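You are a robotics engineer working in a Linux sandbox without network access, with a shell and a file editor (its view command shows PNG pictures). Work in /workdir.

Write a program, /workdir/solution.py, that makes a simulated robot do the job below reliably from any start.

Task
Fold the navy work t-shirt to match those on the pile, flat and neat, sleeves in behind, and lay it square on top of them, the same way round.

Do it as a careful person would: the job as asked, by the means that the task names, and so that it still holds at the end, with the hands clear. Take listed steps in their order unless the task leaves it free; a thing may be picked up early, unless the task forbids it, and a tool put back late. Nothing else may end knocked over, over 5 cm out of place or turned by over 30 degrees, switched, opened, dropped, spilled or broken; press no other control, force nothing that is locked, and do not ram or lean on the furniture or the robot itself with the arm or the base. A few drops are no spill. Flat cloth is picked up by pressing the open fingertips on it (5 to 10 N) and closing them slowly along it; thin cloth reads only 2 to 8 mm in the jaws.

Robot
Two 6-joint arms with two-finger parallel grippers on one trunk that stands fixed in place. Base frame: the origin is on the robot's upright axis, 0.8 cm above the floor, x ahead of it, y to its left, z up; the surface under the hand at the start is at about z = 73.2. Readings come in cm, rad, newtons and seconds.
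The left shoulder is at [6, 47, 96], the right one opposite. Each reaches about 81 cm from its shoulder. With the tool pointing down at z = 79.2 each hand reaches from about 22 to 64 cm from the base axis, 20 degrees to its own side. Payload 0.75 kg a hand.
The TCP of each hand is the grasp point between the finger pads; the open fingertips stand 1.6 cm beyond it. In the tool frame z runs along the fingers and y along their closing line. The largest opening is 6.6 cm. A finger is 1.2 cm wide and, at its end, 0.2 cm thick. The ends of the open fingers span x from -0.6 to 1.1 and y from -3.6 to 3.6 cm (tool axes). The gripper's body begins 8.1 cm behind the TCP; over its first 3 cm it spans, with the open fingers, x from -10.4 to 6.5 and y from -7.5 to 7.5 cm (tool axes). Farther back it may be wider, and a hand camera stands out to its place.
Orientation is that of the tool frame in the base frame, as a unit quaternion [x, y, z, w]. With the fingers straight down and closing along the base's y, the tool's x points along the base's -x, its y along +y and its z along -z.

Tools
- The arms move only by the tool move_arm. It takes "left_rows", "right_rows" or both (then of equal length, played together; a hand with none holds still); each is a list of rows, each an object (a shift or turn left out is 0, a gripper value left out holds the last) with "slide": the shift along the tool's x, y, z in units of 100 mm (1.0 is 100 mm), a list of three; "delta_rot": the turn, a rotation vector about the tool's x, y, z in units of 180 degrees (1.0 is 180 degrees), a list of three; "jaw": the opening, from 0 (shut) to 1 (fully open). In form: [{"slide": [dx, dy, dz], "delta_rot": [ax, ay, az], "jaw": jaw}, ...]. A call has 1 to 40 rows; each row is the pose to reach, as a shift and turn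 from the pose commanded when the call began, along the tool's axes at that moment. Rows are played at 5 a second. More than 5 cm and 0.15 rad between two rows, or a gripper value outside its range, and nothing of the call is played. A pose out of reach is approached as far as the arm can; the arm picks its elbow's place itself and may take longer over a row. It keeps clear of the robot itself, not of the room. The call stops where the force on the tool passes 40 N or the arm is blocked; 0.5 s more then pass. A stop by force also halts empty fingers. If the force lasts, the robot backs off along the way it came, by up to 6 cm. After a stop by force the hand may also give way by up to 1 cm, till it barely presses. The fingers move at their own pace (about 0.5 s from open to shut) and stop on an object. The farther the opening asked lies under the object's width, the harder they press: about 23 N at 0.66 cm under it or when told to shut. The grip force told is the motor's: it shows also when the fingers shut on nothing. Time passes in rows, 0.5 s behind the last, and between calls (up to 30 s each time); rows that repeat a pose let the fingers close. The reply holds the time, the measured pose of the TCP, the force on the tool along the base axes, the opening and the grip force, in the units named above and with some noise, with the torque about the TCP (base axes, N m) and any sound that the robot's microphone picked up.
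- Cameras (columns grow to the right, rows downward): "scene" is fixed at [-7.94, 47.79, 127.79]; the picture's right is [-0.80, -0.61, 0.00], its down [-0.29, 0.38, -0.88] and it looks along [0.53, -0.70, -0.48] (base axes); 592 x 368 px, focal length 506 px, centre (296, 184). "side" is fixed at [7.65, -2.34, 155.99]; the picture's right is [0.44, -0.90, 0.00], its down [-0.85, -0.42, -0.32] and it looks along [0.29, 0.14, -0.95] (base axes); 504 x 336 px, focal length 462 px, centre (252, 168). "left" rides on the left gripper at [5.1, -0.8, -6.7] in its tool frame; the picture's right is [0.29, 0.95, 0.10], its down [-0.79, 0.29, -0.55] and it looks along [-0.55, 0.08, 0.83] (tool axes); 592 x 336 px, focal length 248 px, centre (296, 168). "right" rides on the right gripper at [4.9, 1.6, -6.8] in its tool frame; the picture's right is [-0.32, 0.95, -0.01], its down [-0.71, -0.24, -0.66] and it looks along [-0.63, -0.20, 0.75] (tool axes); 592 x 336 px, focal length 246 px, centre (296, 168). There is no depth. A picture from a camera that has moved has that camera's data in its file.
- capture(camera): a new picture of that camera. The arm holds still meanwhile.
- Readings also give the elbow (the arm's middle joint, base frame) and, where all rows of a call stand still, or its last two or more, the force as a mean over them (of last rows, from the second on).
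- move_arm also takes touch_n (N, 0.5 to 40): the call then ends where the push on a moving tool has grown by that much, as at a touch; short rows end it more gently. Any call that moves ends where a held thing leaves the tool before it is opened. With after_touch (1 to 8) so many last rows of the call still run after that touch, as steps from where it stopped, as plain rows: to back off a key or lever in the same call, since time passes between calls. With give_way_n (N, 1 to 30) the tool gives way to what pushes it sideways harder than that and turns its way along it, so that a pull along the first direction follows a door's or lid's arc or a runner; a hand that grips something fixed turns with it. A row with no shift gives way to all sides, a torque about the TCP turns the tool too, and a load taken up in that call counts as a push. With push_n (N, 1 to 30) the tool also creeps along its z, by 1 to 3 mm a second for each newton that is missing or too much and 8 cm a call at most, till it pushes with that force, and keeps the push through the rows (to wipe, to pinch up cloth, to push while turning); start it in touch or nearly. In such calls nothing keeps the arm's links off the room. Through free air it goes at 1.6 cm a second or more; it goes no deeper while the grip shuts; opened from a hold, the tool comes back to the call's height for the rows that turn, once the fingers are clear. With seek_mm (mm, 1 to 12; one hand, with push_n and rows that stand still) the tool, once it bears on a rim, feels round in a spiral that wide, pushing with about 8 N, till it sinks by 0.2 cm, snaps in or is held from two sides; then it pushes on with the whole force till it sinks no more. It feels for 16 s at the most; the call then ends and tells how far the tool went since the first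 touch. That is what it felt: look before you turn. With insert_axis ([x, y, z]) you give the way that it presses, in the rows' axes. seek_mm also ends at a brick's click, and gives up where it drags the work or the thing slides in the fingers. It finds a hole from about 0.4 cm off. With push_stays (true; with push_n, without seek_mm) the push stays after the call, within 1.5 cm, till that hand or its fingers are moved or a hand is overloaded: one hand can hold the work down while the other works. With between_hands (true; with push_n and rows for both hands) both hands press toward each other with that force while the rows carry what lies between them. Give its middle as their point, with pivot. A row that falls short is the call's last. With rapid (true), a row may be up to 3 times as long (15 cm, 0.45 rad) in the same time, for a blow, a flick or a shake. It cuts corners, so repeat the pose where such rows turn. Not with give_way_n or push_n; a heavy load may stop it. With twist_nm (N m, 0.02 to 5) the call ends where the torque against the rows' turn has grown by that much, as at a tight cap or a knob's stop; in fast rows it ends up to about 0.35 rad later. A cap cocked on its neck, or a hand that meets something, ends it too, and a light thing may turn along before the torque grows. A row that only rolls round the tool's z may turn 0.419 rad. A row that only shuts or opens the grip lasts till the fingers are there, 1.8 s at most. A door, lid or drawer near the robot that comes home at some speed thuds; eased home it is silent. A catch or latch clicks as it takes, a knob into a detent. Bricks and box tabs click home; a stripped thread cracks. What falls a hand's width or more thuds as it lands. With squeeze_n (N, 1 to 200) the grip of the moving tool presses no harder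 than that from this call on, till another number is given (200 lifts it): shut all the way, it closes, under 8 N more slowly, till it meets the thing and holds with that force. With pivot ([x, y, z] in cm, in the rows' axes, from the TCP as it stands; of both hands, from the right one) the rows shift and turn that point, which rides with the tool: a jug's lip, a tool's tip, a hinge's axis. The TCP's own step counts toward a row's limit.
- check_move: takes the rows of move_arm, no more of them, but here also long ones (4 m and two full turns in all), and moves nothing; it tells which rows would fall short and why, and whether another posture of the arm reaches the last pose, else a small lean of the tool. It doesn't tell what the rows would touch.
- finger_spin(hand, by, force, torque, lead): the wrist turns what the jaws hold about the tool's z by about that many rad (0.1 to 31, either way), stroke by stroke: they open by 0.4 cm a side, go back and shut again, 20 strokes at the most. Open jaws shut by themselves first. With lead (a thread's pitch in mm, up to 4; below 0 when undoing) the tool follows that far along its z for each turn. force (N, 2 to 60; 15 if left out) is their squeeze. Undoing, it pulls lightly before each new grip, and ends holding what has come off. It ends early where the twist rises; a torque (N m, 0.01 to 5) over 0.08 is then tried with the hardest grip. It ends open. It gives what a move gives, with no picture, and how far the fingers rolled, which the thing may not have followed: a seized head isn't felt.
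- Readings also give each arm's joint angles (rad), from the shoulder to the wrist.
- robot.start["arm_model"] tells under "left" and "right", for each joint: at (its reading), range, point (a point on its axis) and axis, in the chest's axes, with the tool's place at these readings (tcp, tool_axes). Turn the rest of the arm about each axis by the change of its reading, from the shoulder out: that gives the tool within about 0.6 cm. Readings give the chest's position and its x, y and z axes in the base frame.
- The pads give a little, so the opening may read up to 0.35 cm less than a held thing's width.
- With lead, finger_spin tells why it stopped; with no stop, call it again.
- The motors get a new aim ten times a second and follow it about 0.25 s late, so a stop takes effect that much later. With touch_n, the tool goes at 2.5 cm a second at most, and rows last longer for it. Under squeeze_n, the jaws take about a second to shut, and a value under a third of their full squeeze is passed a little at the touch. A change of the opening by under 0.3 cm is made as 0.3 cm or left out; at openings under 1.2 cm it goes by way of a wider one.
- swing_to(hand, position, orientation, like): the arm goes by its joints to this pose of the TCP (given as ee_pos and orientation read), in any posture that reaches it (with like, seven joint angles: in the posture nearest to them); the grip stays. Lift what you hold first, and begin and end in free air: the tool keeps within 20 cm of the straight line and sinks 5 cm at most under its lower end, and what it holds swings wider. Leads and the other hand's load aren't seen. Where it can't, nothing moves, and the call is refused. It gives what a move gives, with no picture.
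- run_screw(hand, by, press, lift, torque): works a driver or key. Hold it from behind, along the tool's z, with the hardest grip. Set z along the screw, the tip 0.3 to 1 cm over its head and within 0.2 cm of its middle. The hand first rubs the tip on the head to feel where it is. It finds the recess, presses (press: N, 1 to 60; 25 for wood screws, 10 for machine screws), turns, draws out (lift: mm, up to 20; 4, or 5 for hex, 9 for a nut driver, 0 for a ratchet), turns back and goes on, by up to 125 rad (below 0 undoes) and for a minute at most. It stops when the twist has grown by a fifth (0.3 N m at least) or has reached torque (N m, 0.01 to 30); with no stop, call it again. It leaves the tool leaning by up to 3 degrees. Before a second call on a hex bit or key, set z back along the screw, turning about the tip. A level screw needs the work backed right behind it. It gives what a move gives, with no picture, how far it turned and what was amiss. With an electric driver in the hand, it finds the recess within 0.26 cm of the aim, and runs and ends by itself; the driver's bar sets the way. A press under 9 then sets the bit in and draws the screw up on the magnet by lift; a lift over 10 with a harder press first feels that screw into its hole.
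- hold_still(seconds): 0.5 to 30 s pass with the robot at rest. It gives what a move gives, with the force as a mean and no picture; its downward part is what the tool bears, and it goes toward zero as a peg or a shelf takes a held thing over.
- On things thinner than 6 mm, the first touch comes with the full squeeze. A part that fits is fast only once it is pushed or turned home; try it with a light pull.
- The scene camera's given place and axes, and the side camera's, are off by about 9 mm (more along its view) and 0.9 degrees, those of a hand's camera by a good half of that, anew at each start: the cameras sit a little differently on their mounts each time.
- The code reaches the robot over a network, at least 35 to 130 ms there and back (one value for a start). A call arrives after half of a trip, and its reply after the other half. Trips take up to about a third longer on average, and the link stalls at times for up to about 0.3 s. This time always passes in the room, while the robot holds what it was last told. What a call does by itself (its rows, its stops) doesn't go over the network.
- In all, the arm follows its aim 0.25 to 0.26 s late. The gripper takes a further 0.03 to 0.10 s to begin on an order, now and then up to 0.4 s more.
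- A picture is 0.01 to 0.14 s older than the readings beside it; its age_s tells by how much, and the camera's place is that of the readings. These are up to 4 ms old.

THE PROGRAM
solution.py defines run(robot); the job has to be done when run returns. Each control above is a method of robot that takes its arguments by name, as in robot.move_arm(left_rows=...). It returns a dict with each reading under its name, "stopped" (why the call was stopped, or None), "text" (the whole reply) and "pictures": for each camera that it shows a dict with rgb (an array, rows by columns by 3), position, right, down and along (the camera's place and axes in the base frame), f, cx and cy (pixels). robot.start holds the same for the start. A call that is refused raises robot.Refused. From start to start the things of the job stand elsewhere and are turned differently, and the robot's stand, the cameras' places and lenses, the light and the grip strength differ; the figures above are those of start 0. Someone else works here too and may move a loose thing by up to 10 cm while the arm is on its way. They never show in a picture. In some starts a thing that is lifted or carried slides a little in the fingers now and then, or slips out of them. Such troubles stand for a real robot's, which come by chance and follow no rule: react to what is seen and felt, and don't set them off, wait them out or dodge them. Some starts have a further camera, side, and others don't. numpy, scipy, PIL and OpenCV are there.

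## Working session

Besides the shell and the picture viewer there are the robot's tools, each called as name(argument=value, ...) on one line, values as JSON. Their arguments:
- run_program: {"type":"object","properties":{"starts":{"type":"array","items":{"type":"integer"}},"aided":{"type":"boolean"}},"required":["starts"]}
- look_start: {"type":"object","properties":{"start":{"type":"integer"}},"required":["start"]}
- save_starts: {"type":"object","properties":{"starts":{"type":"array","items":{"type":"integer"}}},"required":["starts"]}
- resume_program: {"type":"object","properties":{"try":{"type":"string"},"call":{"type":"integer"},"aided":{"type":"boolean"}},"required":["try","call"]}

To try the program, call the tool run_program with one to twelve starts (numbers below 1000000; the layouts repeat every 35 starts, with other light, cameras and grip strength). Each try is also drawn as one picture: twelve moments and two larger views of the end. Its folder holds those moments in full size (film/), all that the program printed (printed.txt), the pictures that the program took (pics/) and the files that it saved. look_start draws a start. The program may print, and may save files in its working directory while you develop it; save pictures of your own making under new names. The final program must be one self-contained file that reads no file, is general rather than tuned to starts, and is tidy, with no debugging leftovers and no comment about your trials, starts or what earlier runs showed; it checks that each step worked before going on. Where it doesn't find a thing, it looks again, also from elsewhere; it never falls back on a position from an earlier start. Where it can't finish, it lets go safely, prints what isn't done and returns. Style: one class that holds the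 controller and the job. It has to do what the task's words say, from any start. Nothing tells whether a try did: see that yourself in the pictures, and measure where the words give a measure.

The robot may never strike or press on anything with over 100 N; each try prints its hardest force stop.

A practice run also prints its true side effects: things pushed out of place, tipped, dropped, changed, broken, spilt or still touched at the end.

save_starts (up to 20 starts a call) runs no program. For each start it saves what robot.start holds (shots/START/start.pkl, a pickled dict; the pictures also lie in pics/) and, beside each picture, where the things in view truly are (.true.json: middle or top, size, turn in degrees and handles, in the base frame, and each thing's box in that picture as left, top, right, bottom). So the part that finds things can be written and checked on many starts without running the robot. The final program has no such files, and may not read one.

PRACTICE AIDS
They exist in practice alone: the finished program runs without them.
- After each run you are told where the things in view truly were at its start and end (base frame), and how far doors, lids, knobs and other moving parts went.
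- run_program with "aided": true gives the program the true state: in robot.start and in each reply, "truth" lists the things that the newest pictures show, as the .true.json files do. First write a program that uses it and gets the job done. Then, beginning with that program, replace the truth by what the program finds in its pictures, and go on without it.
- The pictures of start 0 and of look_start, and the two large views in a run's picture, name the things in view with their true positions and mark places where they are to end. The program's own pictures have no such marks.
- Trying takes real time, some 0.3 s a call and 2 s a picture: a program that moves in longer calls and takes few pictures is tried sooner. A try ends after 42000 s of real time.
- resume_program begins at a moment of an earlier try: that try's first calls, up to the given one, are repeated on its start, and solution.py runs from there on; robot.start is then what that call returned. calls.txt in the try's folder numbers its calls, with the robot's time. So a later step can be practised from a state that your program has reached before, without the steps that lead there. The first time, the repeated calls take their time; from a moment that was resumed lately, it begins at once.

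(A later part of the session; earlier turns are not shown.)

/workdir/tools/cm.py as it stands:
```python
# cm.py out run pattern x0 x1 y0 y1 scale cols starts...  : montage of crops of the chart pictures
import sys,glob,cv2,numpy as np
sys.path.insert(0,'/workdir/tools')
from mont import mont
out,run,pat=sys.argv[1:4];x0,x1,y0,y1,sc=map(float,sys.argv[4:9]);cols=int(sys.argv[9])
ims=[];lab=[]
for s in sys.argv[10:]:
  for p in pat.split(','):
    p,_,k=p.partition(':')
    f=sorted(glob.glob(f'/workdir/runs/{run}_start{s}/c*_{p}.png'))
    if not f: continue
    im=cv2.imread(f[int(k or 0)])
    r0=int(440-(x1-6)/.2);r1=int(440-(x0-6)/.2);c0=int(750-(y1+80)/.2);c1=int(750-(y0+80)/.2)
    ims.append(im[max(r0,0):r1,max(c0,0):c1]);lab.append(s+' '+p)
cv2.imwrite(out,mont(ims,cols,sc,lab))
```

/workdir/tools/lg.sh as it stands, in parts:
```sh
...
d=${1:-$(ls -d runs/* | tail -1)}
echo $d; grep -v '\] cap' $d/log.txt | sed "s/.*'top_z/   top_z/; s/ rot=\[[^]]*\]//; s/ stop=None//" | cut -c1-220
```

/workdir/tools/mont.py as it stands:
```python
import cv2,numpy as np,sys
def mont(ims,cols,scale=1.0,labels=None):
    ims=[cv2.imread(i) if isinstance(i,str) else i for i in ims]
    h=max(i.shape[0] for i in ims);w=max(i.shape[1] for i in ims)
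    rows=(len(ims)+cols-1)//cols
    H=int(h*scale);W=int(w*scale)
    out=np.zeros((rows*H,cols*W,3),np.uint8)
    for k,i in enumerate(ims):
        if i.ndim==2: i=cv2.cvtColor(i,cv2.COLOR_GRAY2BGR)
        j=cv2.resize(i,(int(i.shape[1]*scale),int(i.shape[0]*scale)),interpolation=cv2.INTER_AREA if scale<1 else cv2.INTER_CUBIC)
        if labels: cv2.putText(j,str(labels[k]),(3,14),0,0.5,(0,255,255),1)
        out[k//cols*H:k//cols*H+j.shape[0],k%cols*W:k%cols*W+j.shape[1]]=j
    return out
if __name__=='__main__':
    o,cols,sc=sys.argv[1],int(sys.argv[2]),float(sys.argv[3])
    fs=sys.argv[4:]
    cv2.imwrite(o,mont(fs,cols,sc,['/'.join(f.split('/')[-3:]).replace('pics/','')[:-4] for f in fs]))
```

run_program(starts=[5,3,26,9,30,28,21,2,1,7,10,23], aided=true)

```text
start 5: the program ran to its end; ended at 54 s after 48 calls; force stops 0; side effects: work tee is still touched; picture: runs/023_start5/film.png
truly, at the start (base frame, cm): navy work t-shirt middle [47.8, 12.5, 75.1], its own corners (two of the hem, then the upper outer ends) [[32.1, 0.7, 73.6], [36.1, 30.1, 73.8], [59.4, 33.8, 73.8], [46.3, -6.5, 75.8]], the middle of its top edge [61.5, 13.4, 74.2], 31% lying open
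truly, at the end (base frame, cm): navy work t-shirt middle [22.4, 17.8, 98.2], its own corners (two of the hem, then the upper outer ends) [[22.4, 12.5, 98.0], [20.8, 20.1, 144.1], [30.7, 19.1, 88.2], [18.1, 17.4, 64.6]], the middle of its top edge [27.9, 10.9, 74.6], 8% lying open
Not done: a move ended early (stopped in row 22 (right hand): the held thing left the tool; the commanded pose is now the measured one)

start 3: the program ran to its end; ended at 168 s after 104 calls; force stops 0; side effects: none; picture: runs/023_start3/film.png
truly, at the start (base frame, cm): navy work t-shirt middle [35.2, 6.4, 75.3], its own corners (two of the hem, then the upper outer ends) [[22.8, -8.9, 73.7], [19.6, 20.6, 74.0], [41.2, 29.9, 74.0], [38.4, -12.5, 76.0]], the middle of its top edge [48.3, 10.5, 74.4], 32% lying open; folded work t-shirt middle [49.1, -37.3, 76.5], turned -84.0 degrees; folded work t-shirt middle [49.8, -37.9, 74.5], turned -86.0 degrees
truly, at the end (base frame, cm): navy work t-shirt middle [46.9, -39.8, 78.4], its own corners (two of the hem, then the upper outer ends) [[58.7, -31.2, 78.9], [59.2, -50.9, 77.9], [60.6, -49.8, 77.6], [58.0, -35.1, 78.0]], the middle of its top edge [65.2, -39.3, 77.7], 33% lying open; folded work t-shirt middle [48.3, -38.4, 76.5], turned -88.0 degrees; folded work t-shirt middle [48.9, -39.3, 74.5], turned -90.0 degrees

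start 26: the program ran to its end; ended at 194 s after 116 calls; force stops 0; side effects: none; picture: runs/023_start26/film.png
truly, at the start (base frame, cm): navy work t-shirt middle [38.3, 3.0, 75.1], its own corners (two of the hem, then the upper outer ends) [[27.3, -13.3, 73.5], [21.4, 15.8, 73.8], [42.1, 27.0, 73.8], [43.2, -15.4, 75.8]], the middle of its top edge [50.9, 8.4, 74.2], 32% lying open; folded work t-shirt middle [41.8, -41.3, 76.3], turned -89.0 degrees; folded work t-shirt middle [42.4, -42.1, 74.2], turned -92.0 degrees
truly, at the end (base frame, cm): navy work t-shirt middle [39.3, -43.3, 78.3], its own corners (two of the hem, then the upper outer ends) [[51.4, -36.8, 78.5], [50.9, -51.5, 77.8], [49.3, -45.8, 78.4], [53.6, -38.8, 77.6]], the middle of its top edge [57.1, -49.7, 77.4], 32% lying open; folded work t-shirt middle [41.6, -42.0, 76.3], turned -91.0 degrees; folded work t-shirt middle [42.3, -42.6, 74.2], turned -93.0 degrees

start 9: the program ran to its end; ended at 164 s after 102 calls; force stops 0; side effects: none; picture: runs/023_start9/film.png
truly, at the start (base frame, cm): navy work t-shirt middle [41.7, 12.8, 74.9], its own corners (two of the hem, then the upper outer ends) [[34.5, -5.5, 73.4], [22.4, 21.6, 73.6], [40.2, 37.0, 73.7], [50.4, -4.1, 75.6]], the middle of its top edge [52.8, 20.8, 74.0], 32% lying open; folded work t-shirt middle [52.0, -32.7, 76.1], turned -82.0 degrees; folded work t-shirt middle [52.5, -33.0, 74.1], turned -84.0 degrees
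truly, at the end (base frame, cm): navy work t-shirt middle [49.6, -35.1, 78.8], its own corners (two of the hem, then the upper outer ends) [[58.8, -24.8, 77.6], [65.4, -38.7, 78.2], [61.6, -39.2, 79.8], [59.6, -28.1, 79.7]], the middle of its top edge [66.3, -36.3, 77.3], 27% lying open; folded work t-shirt middle [51.4, -33.7, 76.1], turned -82.0 degrees; folded work t-shirt middle [51.9, -33.8, 74.1], turned -85.0 degrees

start 30: the program ran to its end; ended at 173 s after 107 calls; force stops 0; side effects: none; picture: runs/023_start30/film.png
truly, at the start (base frame, cm): navy work t-shirt middle [46.3, 2.4, 75.4], its own corners (two of the hem, then the upper outer ends) [[33.7, -12.7, 73.8], [30.8, 16.9, 74.1], [52.6, 25.9, 74.1], [49.2, -16.4, 76.1]], the middle of its top edge [59.4, 6.5, 74.5], 32% lying open; folded work t-shirt middle [46.8, -39.6, 76.6], turned -102.0 degrees; folded work t-shirt middle [47.0, -40.8, 74.6], turned -105.0 degrees
truly, at the end (base frame, cm): navy work t-shirt middle [43.6, -40.7, 78.7], its own corners (two of the hem, then the upper outer ends) [[58.1, -35.4, 78.6], [50.5, -56.0, 78.1], [52.4, -45.8, 78.2], [55.4, -41.8, 78.5]], the middle of its top edge [60.3, -48.6, 77.8], 33% lying open; folded work t-shirt middle [45.7, -40.6, 76.6], turned -106.0 degrees; folded work t-shirt middle [46.0, -41.3, 74.6], turned -108.0 degrees

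start 28: the program ran to its end; ended at 174 s after 106 calls; force stops 0; side effects: none; picture: runs/023_start28/film.png
truly, at the start (base frame, cm): navy work t-shirt middle [46.7, -12.2, 75.8], its own corners (two of the hem, then the upper outer ends) [[33.5, -26.8, 74.2], [31.8, 2.8, 74.5], [53.9, 11.0, 74.5], [48.9, -31.2, 76.5]], the middle of its top edge [59.9, -8.7, 74.9], 31% lying open; folded work t-shirt middle [52.9, -52.0, 77.0], turned -70.0 degrees; folded work t-shirt middle [53.2, -53.1, 74.9], turned -73.0 degrees
truly, at the end (base frame, cm): navy work t-shirt middle [51.9, -54.6, 78.8], its own corners (two of the hem, then the upper outer ends) [[60.5, -42.0, 78.5], [68.3, -64.2, 74.5], [66.8, -59.6, 78.9], [62.1, -44.4, 79.1]], the middle of its top edge [69.0, -50.8, 78.1], 33% lying open; folded work t-shirt middle [53.2, -52.5, 77.0], turned -71.0 degrees; folded work t-shirt middle [53.5, -53.1, 74.9], turned -74.0 degrees

start 21: the program ran to its end; ended at 165 s after 99 calls; force stops 0; side effects: none; picture: runs/023_start21/film.png
truly, at the start (base frame, cm): navy work t-shirt middle [36.2, -8.9, 74.9], its own corners (two of the hem, then the upper outer ends) [[23.5, -23.9, 73.4], [20.9, 5.7, 73.6], [42.7, 14.5, 73.6], [39.0, -27.8, 75.6]], the middle of its top edge [49.3, -5.0, 74.0], 32% lying open; folded work t-shirt middle [50.0, -52.6, 76.1], turned -96.0 degrees
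truly, at the end (base frame, cm): navy work t-shirt middle [47.0, -53.5, 78.6], its own corners (two of the hem, then the upper outer ends) [[58.5, -48.2, 77.9], [58.0, -65.3, 78.9], [57.4, -61.2, 79.4], [59.8, -46.9, 78.7]], the middle of its top edge [63.6, -60.9, 77.4], 30% lying open; folded work t-shirt middle [49.7, -53.2, 76.1], turned -98.0 degrees; folded work t-shirt middle [50.6, -53.3, 74.1], turned -98.0 degrees

start 2: the program ran to its end; ended at 175 s after 105 calls; force stops 0; side effects: none; picture: runs/023_start2/film.png
truly, at the start (base frame, cm): navy work t-shirt middle [32.5, 6.1, 76.3], its own corners (two of the hem, then the upper outer ends) [[17.5, -6.7, 74.8], [19.6, 22.9, 75.0], [42.6, 28.2, 75.0], [32.2, -13.0, 77.0]], the middle of its top edge [46.0, 7.9, 75.4], 32% lying open; folded work t-shirt middle [44.6, -46.4, 77.5], turned -89.0 degrees; folded work t-shirt middle [45.2, -47.4, 75.5], turned -91.0 degrees
truly, at the end (base frame, cm): navy work t-shirt middle [42.4, -49.6, 79.5], its own corners (two of the hem, then the upper outer ends) [[59.1, -39.4, 80.7], [54.7, -65.0, 75.0], [53.2, -54.2, 79.3], [51.6, -45.7, 79.5]], the middle of its top edge [56.8, -51.7, 80.1], 29% lying open; folded work t-shirt middle [44.9, -47.0, 77.5], turned -90.0 degrees; folded work t-shirt middle [45.7, -47.6, 75.5], turned -92.0 degrees

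start 1: the program ran to its end; ended at 185 s after 118 calls; force stops 0; side effects: none; picture: runs/023_start1/film.png
truly, at the start (base frame, cm): navy work t-shirt middle [46.6, 5.2, 75.3], its own corners (two of the hem, then the upper outer ends) [[31.0, -6.8, 73.7], [34.7, 22.6, 74.0], [57.9, 26.7, 74.0], [45.4, -13.8, 76.0]], the middle of its top edge [60.3, 6.3, 74.4], 32% lying open
truly, at the end (base frame, cm): navy work t-shirt middle [55.7, -39.7, 78.3], its own corners (two of the hem, then the upper outer ends) [[67.0, -31.5, 78.2], [70.9, -53.6, 77.4], [68.6, -52.7, 78.4], [67.1, -35.3, 78.0]], the middle of its top edge [73.9, -40.5, 77.6], 33% lying open; folded work t-shirt middle [58.4, -39.2, 76.5], turned -87.0 degrees; folded work t-shirt middle [58.7, -38.8, 74.4], turned -89.0 degrees

start 7: the program ran to its end; ended at 166 s after 101 calls; force stops 0; side effects: none; picture: runs/023_start7/film.png
truly, at the start (base frame, cm): navy work t-shirt middle [35.0, -2.1, 75.8], its own corners (two of the hem, then the upper outer ends) [[19.8, -14.7, 74.2], [22.4, 14.9, 74.5], [45.5, 19.7, 74.5], [34.4, -21.2, 76.5]], the middle of its top edge [48.6, -0.6, 74.9], 32% lying open; folded work t-shirt middle [44.1, -50.1, 77.0], turned -86.0 degrees; folded work t-shirt middle [44.5, -50.1, 75.0], turned -89.0 degrees
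truly, at the end (base frame, cm): navy work t-shirt middle [42.5, -51.2, 79.0], its own corners (two of the hem, then the upper outer ends) [[52.5, -38.2, 78.2], [55.6, -66.3, 75.1], [57.2, -64.2, 77.7], [53.4, -45.4, 78.1]], the middle of its top edge [60.2, -49.8, 78.2], 32% lying open; folded work t-shirt middle [44.4, -49.9, 77.0], turned -89.0 degrees; folded work t-shirt middle [44.9, -49.3, 75.0], turned -91.0 degrees; punch comb middle [57.1, 57.8, 77.6], turned -97.0 degrees

start 10: the program ran to its end; ended at 172 s after 106 calls; force stops 0; side effects: none; picture: runs/023_start10/film.png
truly, at the start (base frame, cm): navy work t-shirt middle [48.0, 0.9, 74.8], its own corners (two of the hem, then the upper outer ends) [[30.6, -8.3, 73.3], [39.1, 20.2, 73.5], [62.7, 20.2, 73.6], [43.6, -17.6, 75.5]], the middle of its top edge [61.6, -0.3, 73.9], 31% lying open; folded work t-shirt middle [53.2, -44.4, 76.0], turned -94.0 degrees; folded work t-shirt middle [53.7, -45.6, 74.0], turned -96.0 degrees
truly, at the end (base frame, cm): navy work t-shirt middle [50.0, -45.5, 78.1], its own corners (two of the hem, then the upper outer ends) [[61.4, -40.1, 78.0], [61.6, -60.0, 76.9], [60.4, -51.4, 77.6], [60.4, -45.4, 77.6]], the middle of its top edge [67.7, -49.9, 77.2], 31% lying open; folded work t-shirt middle [52.2, -44.8, 76.0], turned -95.0 degrees; folded work t-shirt middle [52.6, -46.0, 74.0], turned -97.0 degrees

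start 23: the program ran to its end; ended at 180 s after 103 calls; force stops 0; side effects: none; picture: runs/023_start23/film.png
truly, at the start (base frame, cm): navy work t-shirt middle [44.5, -7.0, 76.3], its own corners (two of the hem, then the upper outer ends) [[29.7, -19.9, 74.8], [31.4, 9.7, 75.0], [54.3, 15.2, 75.0], [44.5, -26.0, 77.0]], the middle of its top edge [58.1, -5.0, 75.4], 32% lying open; folded work t-shirt middle [46.6, -46.5, 77.5], turned -108.0 degrees; folded work t-shirt middle [46.7, -47.2, 75.5], turned -111.0 degrees
truly, at the end (base frame, cm): navy work t-shirt middle [43.2, -46.3, 79.5], its own corners (two of the hem, then the upper outer ends) [[57.8, -46.1, 79.3], [51.4, -61.3, 79.5], [52.7, -55.1, 79.5], [53.8, -49.1, 79.3]], the middle of its top edge [58.7, -55.1, 78.7], 32% lying open; folded work t-shirt middle [45.3, -46.0, 77.5], turned -114.0 degrees; folded work t-shirt middle [45.5, -45.9, 75.5], turned -116.0 degrees
```

```bash
cd /workdir
S="3 26 9 30 28 21 2 1 7 10 23"; for s in $S; do echo "--- $s $(grep -E '^VAR' runs/023_start$s/log.txt | tr -d "'" | cut -c14-)"; grep -E "PINCH" runs/023_start$s/log.txt | sed "s/PINCH//; s/'left'/l/; s/'right'/r/" | tr -d '\n:'; echo; grep -E "^strip|TROUBLE" runs/023_start$s/log.txt | sed 's/array//g; s/np.float64//g' | cut -c1-200; done; python3 tools/res.py 023; python3 tools/cm.py view/b.png 023 strip 22 70 -42 52 1.0 3 $S; python3 tools/pk.py 4 $(for s in $S; do echo 023_$s:check:right; done)
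```

```text
--- 3  tl: -2.8, tr: 1.7, hm: 3, sh: 0.4, inset: 1.5, tilt: 25, pin: 1, hin: 3.0}
 spread 0 {l 0.2, r 0.2} sides 0 {l 0.33, r 0.29} stack 0 {l 0.55, r 0.59}
strip [45.58 -5.39] [([30.66, 11.3 ]), ([55.98, 12.49])] hem 42.5 angle 2.7 width 25.4 taper -1.5 off 1.4
--- 26  tl: -0.3, tr: 2.5, hm: 1.7, inset: 3.5, tilt: 25, pin: 1, hin: 3.0}
 spread 0 {l 0.21, r 0.29} sides 0 {l 0.36, r 0.32} stack 0 {l 0.46, r 0.46} stack 1 {l 0.67, r 0.63}
strip [43.55 -6.04] [([29.83,  9.55]), ([56.87, 11.25])] hem 41.0 angle 3.6 width 27.1 taper -0.5 off -0.8
--- 9  tl: -2.8, tr: 1.7, hm: 3, sh: 0.4, inset: 3.5, tilt: 25, pin: 0, hin: 3.0}
 spread 0 {l 0.23, r 0.16} sides 0 {l 0.47, r 0.34} stack 0 {l 0.59, r 0.61}
strip [37.93 -9.37] [([29.63,  7.25]), ([54.49,  6.04])] hem 38.5 angle -2.8 width 24.9 taper 3.3 off -3.4
--- 30  tl: -0.3, tr: 2.5, hm: 1.7, inset: 1.5, tilt: 45, pin: 1, hin: 3.0}
 spread 0 {l 0.21, r 0.17} sides 0 {l 0.49, r 0.28} stack 0 {l 0.59, r 0.53}
strip [44.08 -5.4 ] [([30.47, 10.34]), ([55.65, 11.8 ])] hem 41.8 angle 3.3 width 25.2 taper 0.4 off 0.1
--- 28  tl: -2.8, tr: 1.7, hm: 3, sh: 0.4, inset: 1.5, tilt: 45, pin: 1, hin: 3.0}
 spread 0 {l 0.22, r 0.15} sides 0 {l 0.3, r 0.41} stack 0 {l 0.67, r 0.48}
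strip [44.13 -5.57] [([30.57, 10.13]), ([55.87,  9.98])] hem 41.0 angle -0.3 width 25.3 taper 0.5 off 1.0
--- 21  tl: -0.3, tr: 2.5, hm: 1.7, inset: 3.5, tilt: 45, pin: 0, hin: 3.0}
 spread 0 {l 0.27, r 0.18} sides 0 {l 0.45, r 0.48} stack 0 {l 0.66, r 0.63}
strip [40.88 -6.89] [([30.16, 10.03]), ([55.64,  9.27])] hem 40.5 angle -1.7 width 25.5 taper 3.0 off -1.5
--- 2  tl: -2.8, tr: 1.7, hm: 3, sh: 0.4, inset: 3.5, tilt: 45, pin: 1, hin: 3.0}
 spread 0 {l 0.24, r 0.2} sides 0 {l 0.64, r 0.39} stack 0 {l 0.67, r 0.64}
strip [43.67 -4.89] [([30.55,  8.67]), ([56.2 , 10.15])] hem 41.8 angle 3.3 width 25.7 taper -3.5 off -0.5
--- 1  tl: -0.3, tr: 2.5, hm: 1.7, inset: 1.5, tilt: 0, pin: 1, hin: 3.0}
 spread 0 {l 0.2, r 0.25} sides 0 {l 0.45, r 0.31} stack 0 {l 0.5, r 0.53}
strip [45.52 -5.02] [([31.9 , 10.46]), ([57.09, 10.29])] hem 41.2 angle -0.4 width 25.2 taper 2.4 off 1.1
--- 7  tl: -2.8, tr: 1.7, hm: 3, sh: 0.4, inset: 1.5, tilt: 0, pin: 0, hin: 3.0}
 spread 0 {l 0.26, r 0.18} sides 0 {l 0.33, r 0.33} stack 0 {l 0.63, r 0.48}
strip [44.02 -6.24] [([31.12,  9.93]), ([56.  , 10.67])] hem 41.3 angle 1.7 width 24.9 taper -0.8 off -0.0
--- 10  tl: -0.3, tr: 2.5, hm: 1.7, inset: 3.5, tilt: 0, pin: 1, hin: 3.0}
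 spread 0 {l 0.23, r 0.17} sides 0 {l 0.35, r 0.32} stack 0 {l 0.52, r 0.61}
strip [44.69 -6.01] [([30.66, 10.18]), ([55.38,  9.78])] hem 40.8 angle -0.9 width 24.7 taper 2.9 off 1.9
--- 23  tl: -2.8, tr: 1.7, hm: 3, sh: 0.4, inset: 3.5, tilt: 0, pin: 1, hin: 3.0}
 spread 0 {l 0.21, r 0.17} sides 0 {l 0.35, r 0.35} stack 0 {l 0.66, r 0.49}
strip [44.42 -5.81] [([30.49, 10.64]), ([55.86, 11.  ])] hem 41.9 angle 0.8 width 25.4 taper 0.3 off 1.0
   1 L 32.6 W 32.7 turn 2 mid [-2.9 -0.6] top 4.9 neck [15.4 -2. ] hem [8.9 7.3 1.7] [ 12.  -14.9   1.1] slv [  9.7 -13.8] [8.8 3.6] 0.34
  10 L 33.5 W 29.2 turn -2 mid [-2.3 -0.5] top 5.2 neck [15.7 -3.6] hem [8.7 5.7 2. ] [ 10.5 -13.8   1.6] slv [ 8.6 -5.6] [8.1 0.3] 0.31
   2 L 30.7 W 33.5 turn -5 mid [-3.9 -2.8] top 6.4 neck [12.  -4.4] hem [14.2  7.7  3.3] [  9.4 -19.3  -1.9] slv [ 8.4 -6.8] [6.7 1.5] 0.29
  21 L 28.7 W 31.3 turn 3 mid [-2.7  0.2] top 5.6 neck [14.9 -5.6] hem [8.  6.2 1.8] [  9.9 -10.7   2.9] slv [ 8.7 -6.7] [9.2 7.7] 0.3
  23 L 32.8 W 33.9 turn 0 mid [-2.7 -1. ] top 4.5 neck [15.8 -2.8] hem [11.4  4.9  1.8] [ 11.7 -11.3   2.1] slv [10.4 -5.2] [9.  0.7] 0.32
  26 L 31.8 W 33.0 turn -8 mid [-2.7 -1.4] top 5.1 neck [15.7 -7.6] hem [9.9 5.3 2.2] [ 9.5 -9.3  1.5] slv [ 7.9 -3.6] [12.1  3.3] 0.33
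  28 L 30.3 W 40.7 turn 4 mid [-3.8 -1.2] top 5.0 neck [15.6 -3.4] hem [10.3  8.5  1.5] [ 10.4 -16.1  -2.3] slv [ 10.6 -11. ] [11.   5.3] 0.34
   3 L 32.0 W 35.4 turn 7 mid [-2.5 -0.8] top 5.1 neck [16.9 -1.6] hem [10.6  6.8  2.4] [ 10.4 -13.    1.5] slv [ 11.8 -11.9] [9.9 2.8] 0.34
  30 L 32.7 W 35.5 turn 3 mid [-3.3 -0.3] top 5.4 neck [16.2 -3.7] hem [10.5  8.7  2. ] [  8.6 -13.3   1.5] slv [ 7.7 -3.1] [9.7 1.6] 0.34
   7 L 31.0 W 36.4 turn 3 mid [-3.4 -1.1] top 6.6 neck [15.9 -0.3] hem [ 8.7 11.8  1.1] [ 10.8 -17.2  -1.3] slv [ 12.5 -14.6] [9.3 4.3] 0.32
   9 L 29.9 W 25.9 turn -7 mid [-1.9 -1.3] top 6.1 neck [14.3 -4.5] hem [8.4 7.9 1.5] [13.1 -6.8  2.2] slv [ 9.3 -6.7] [8.8 4.4] 0.27
```

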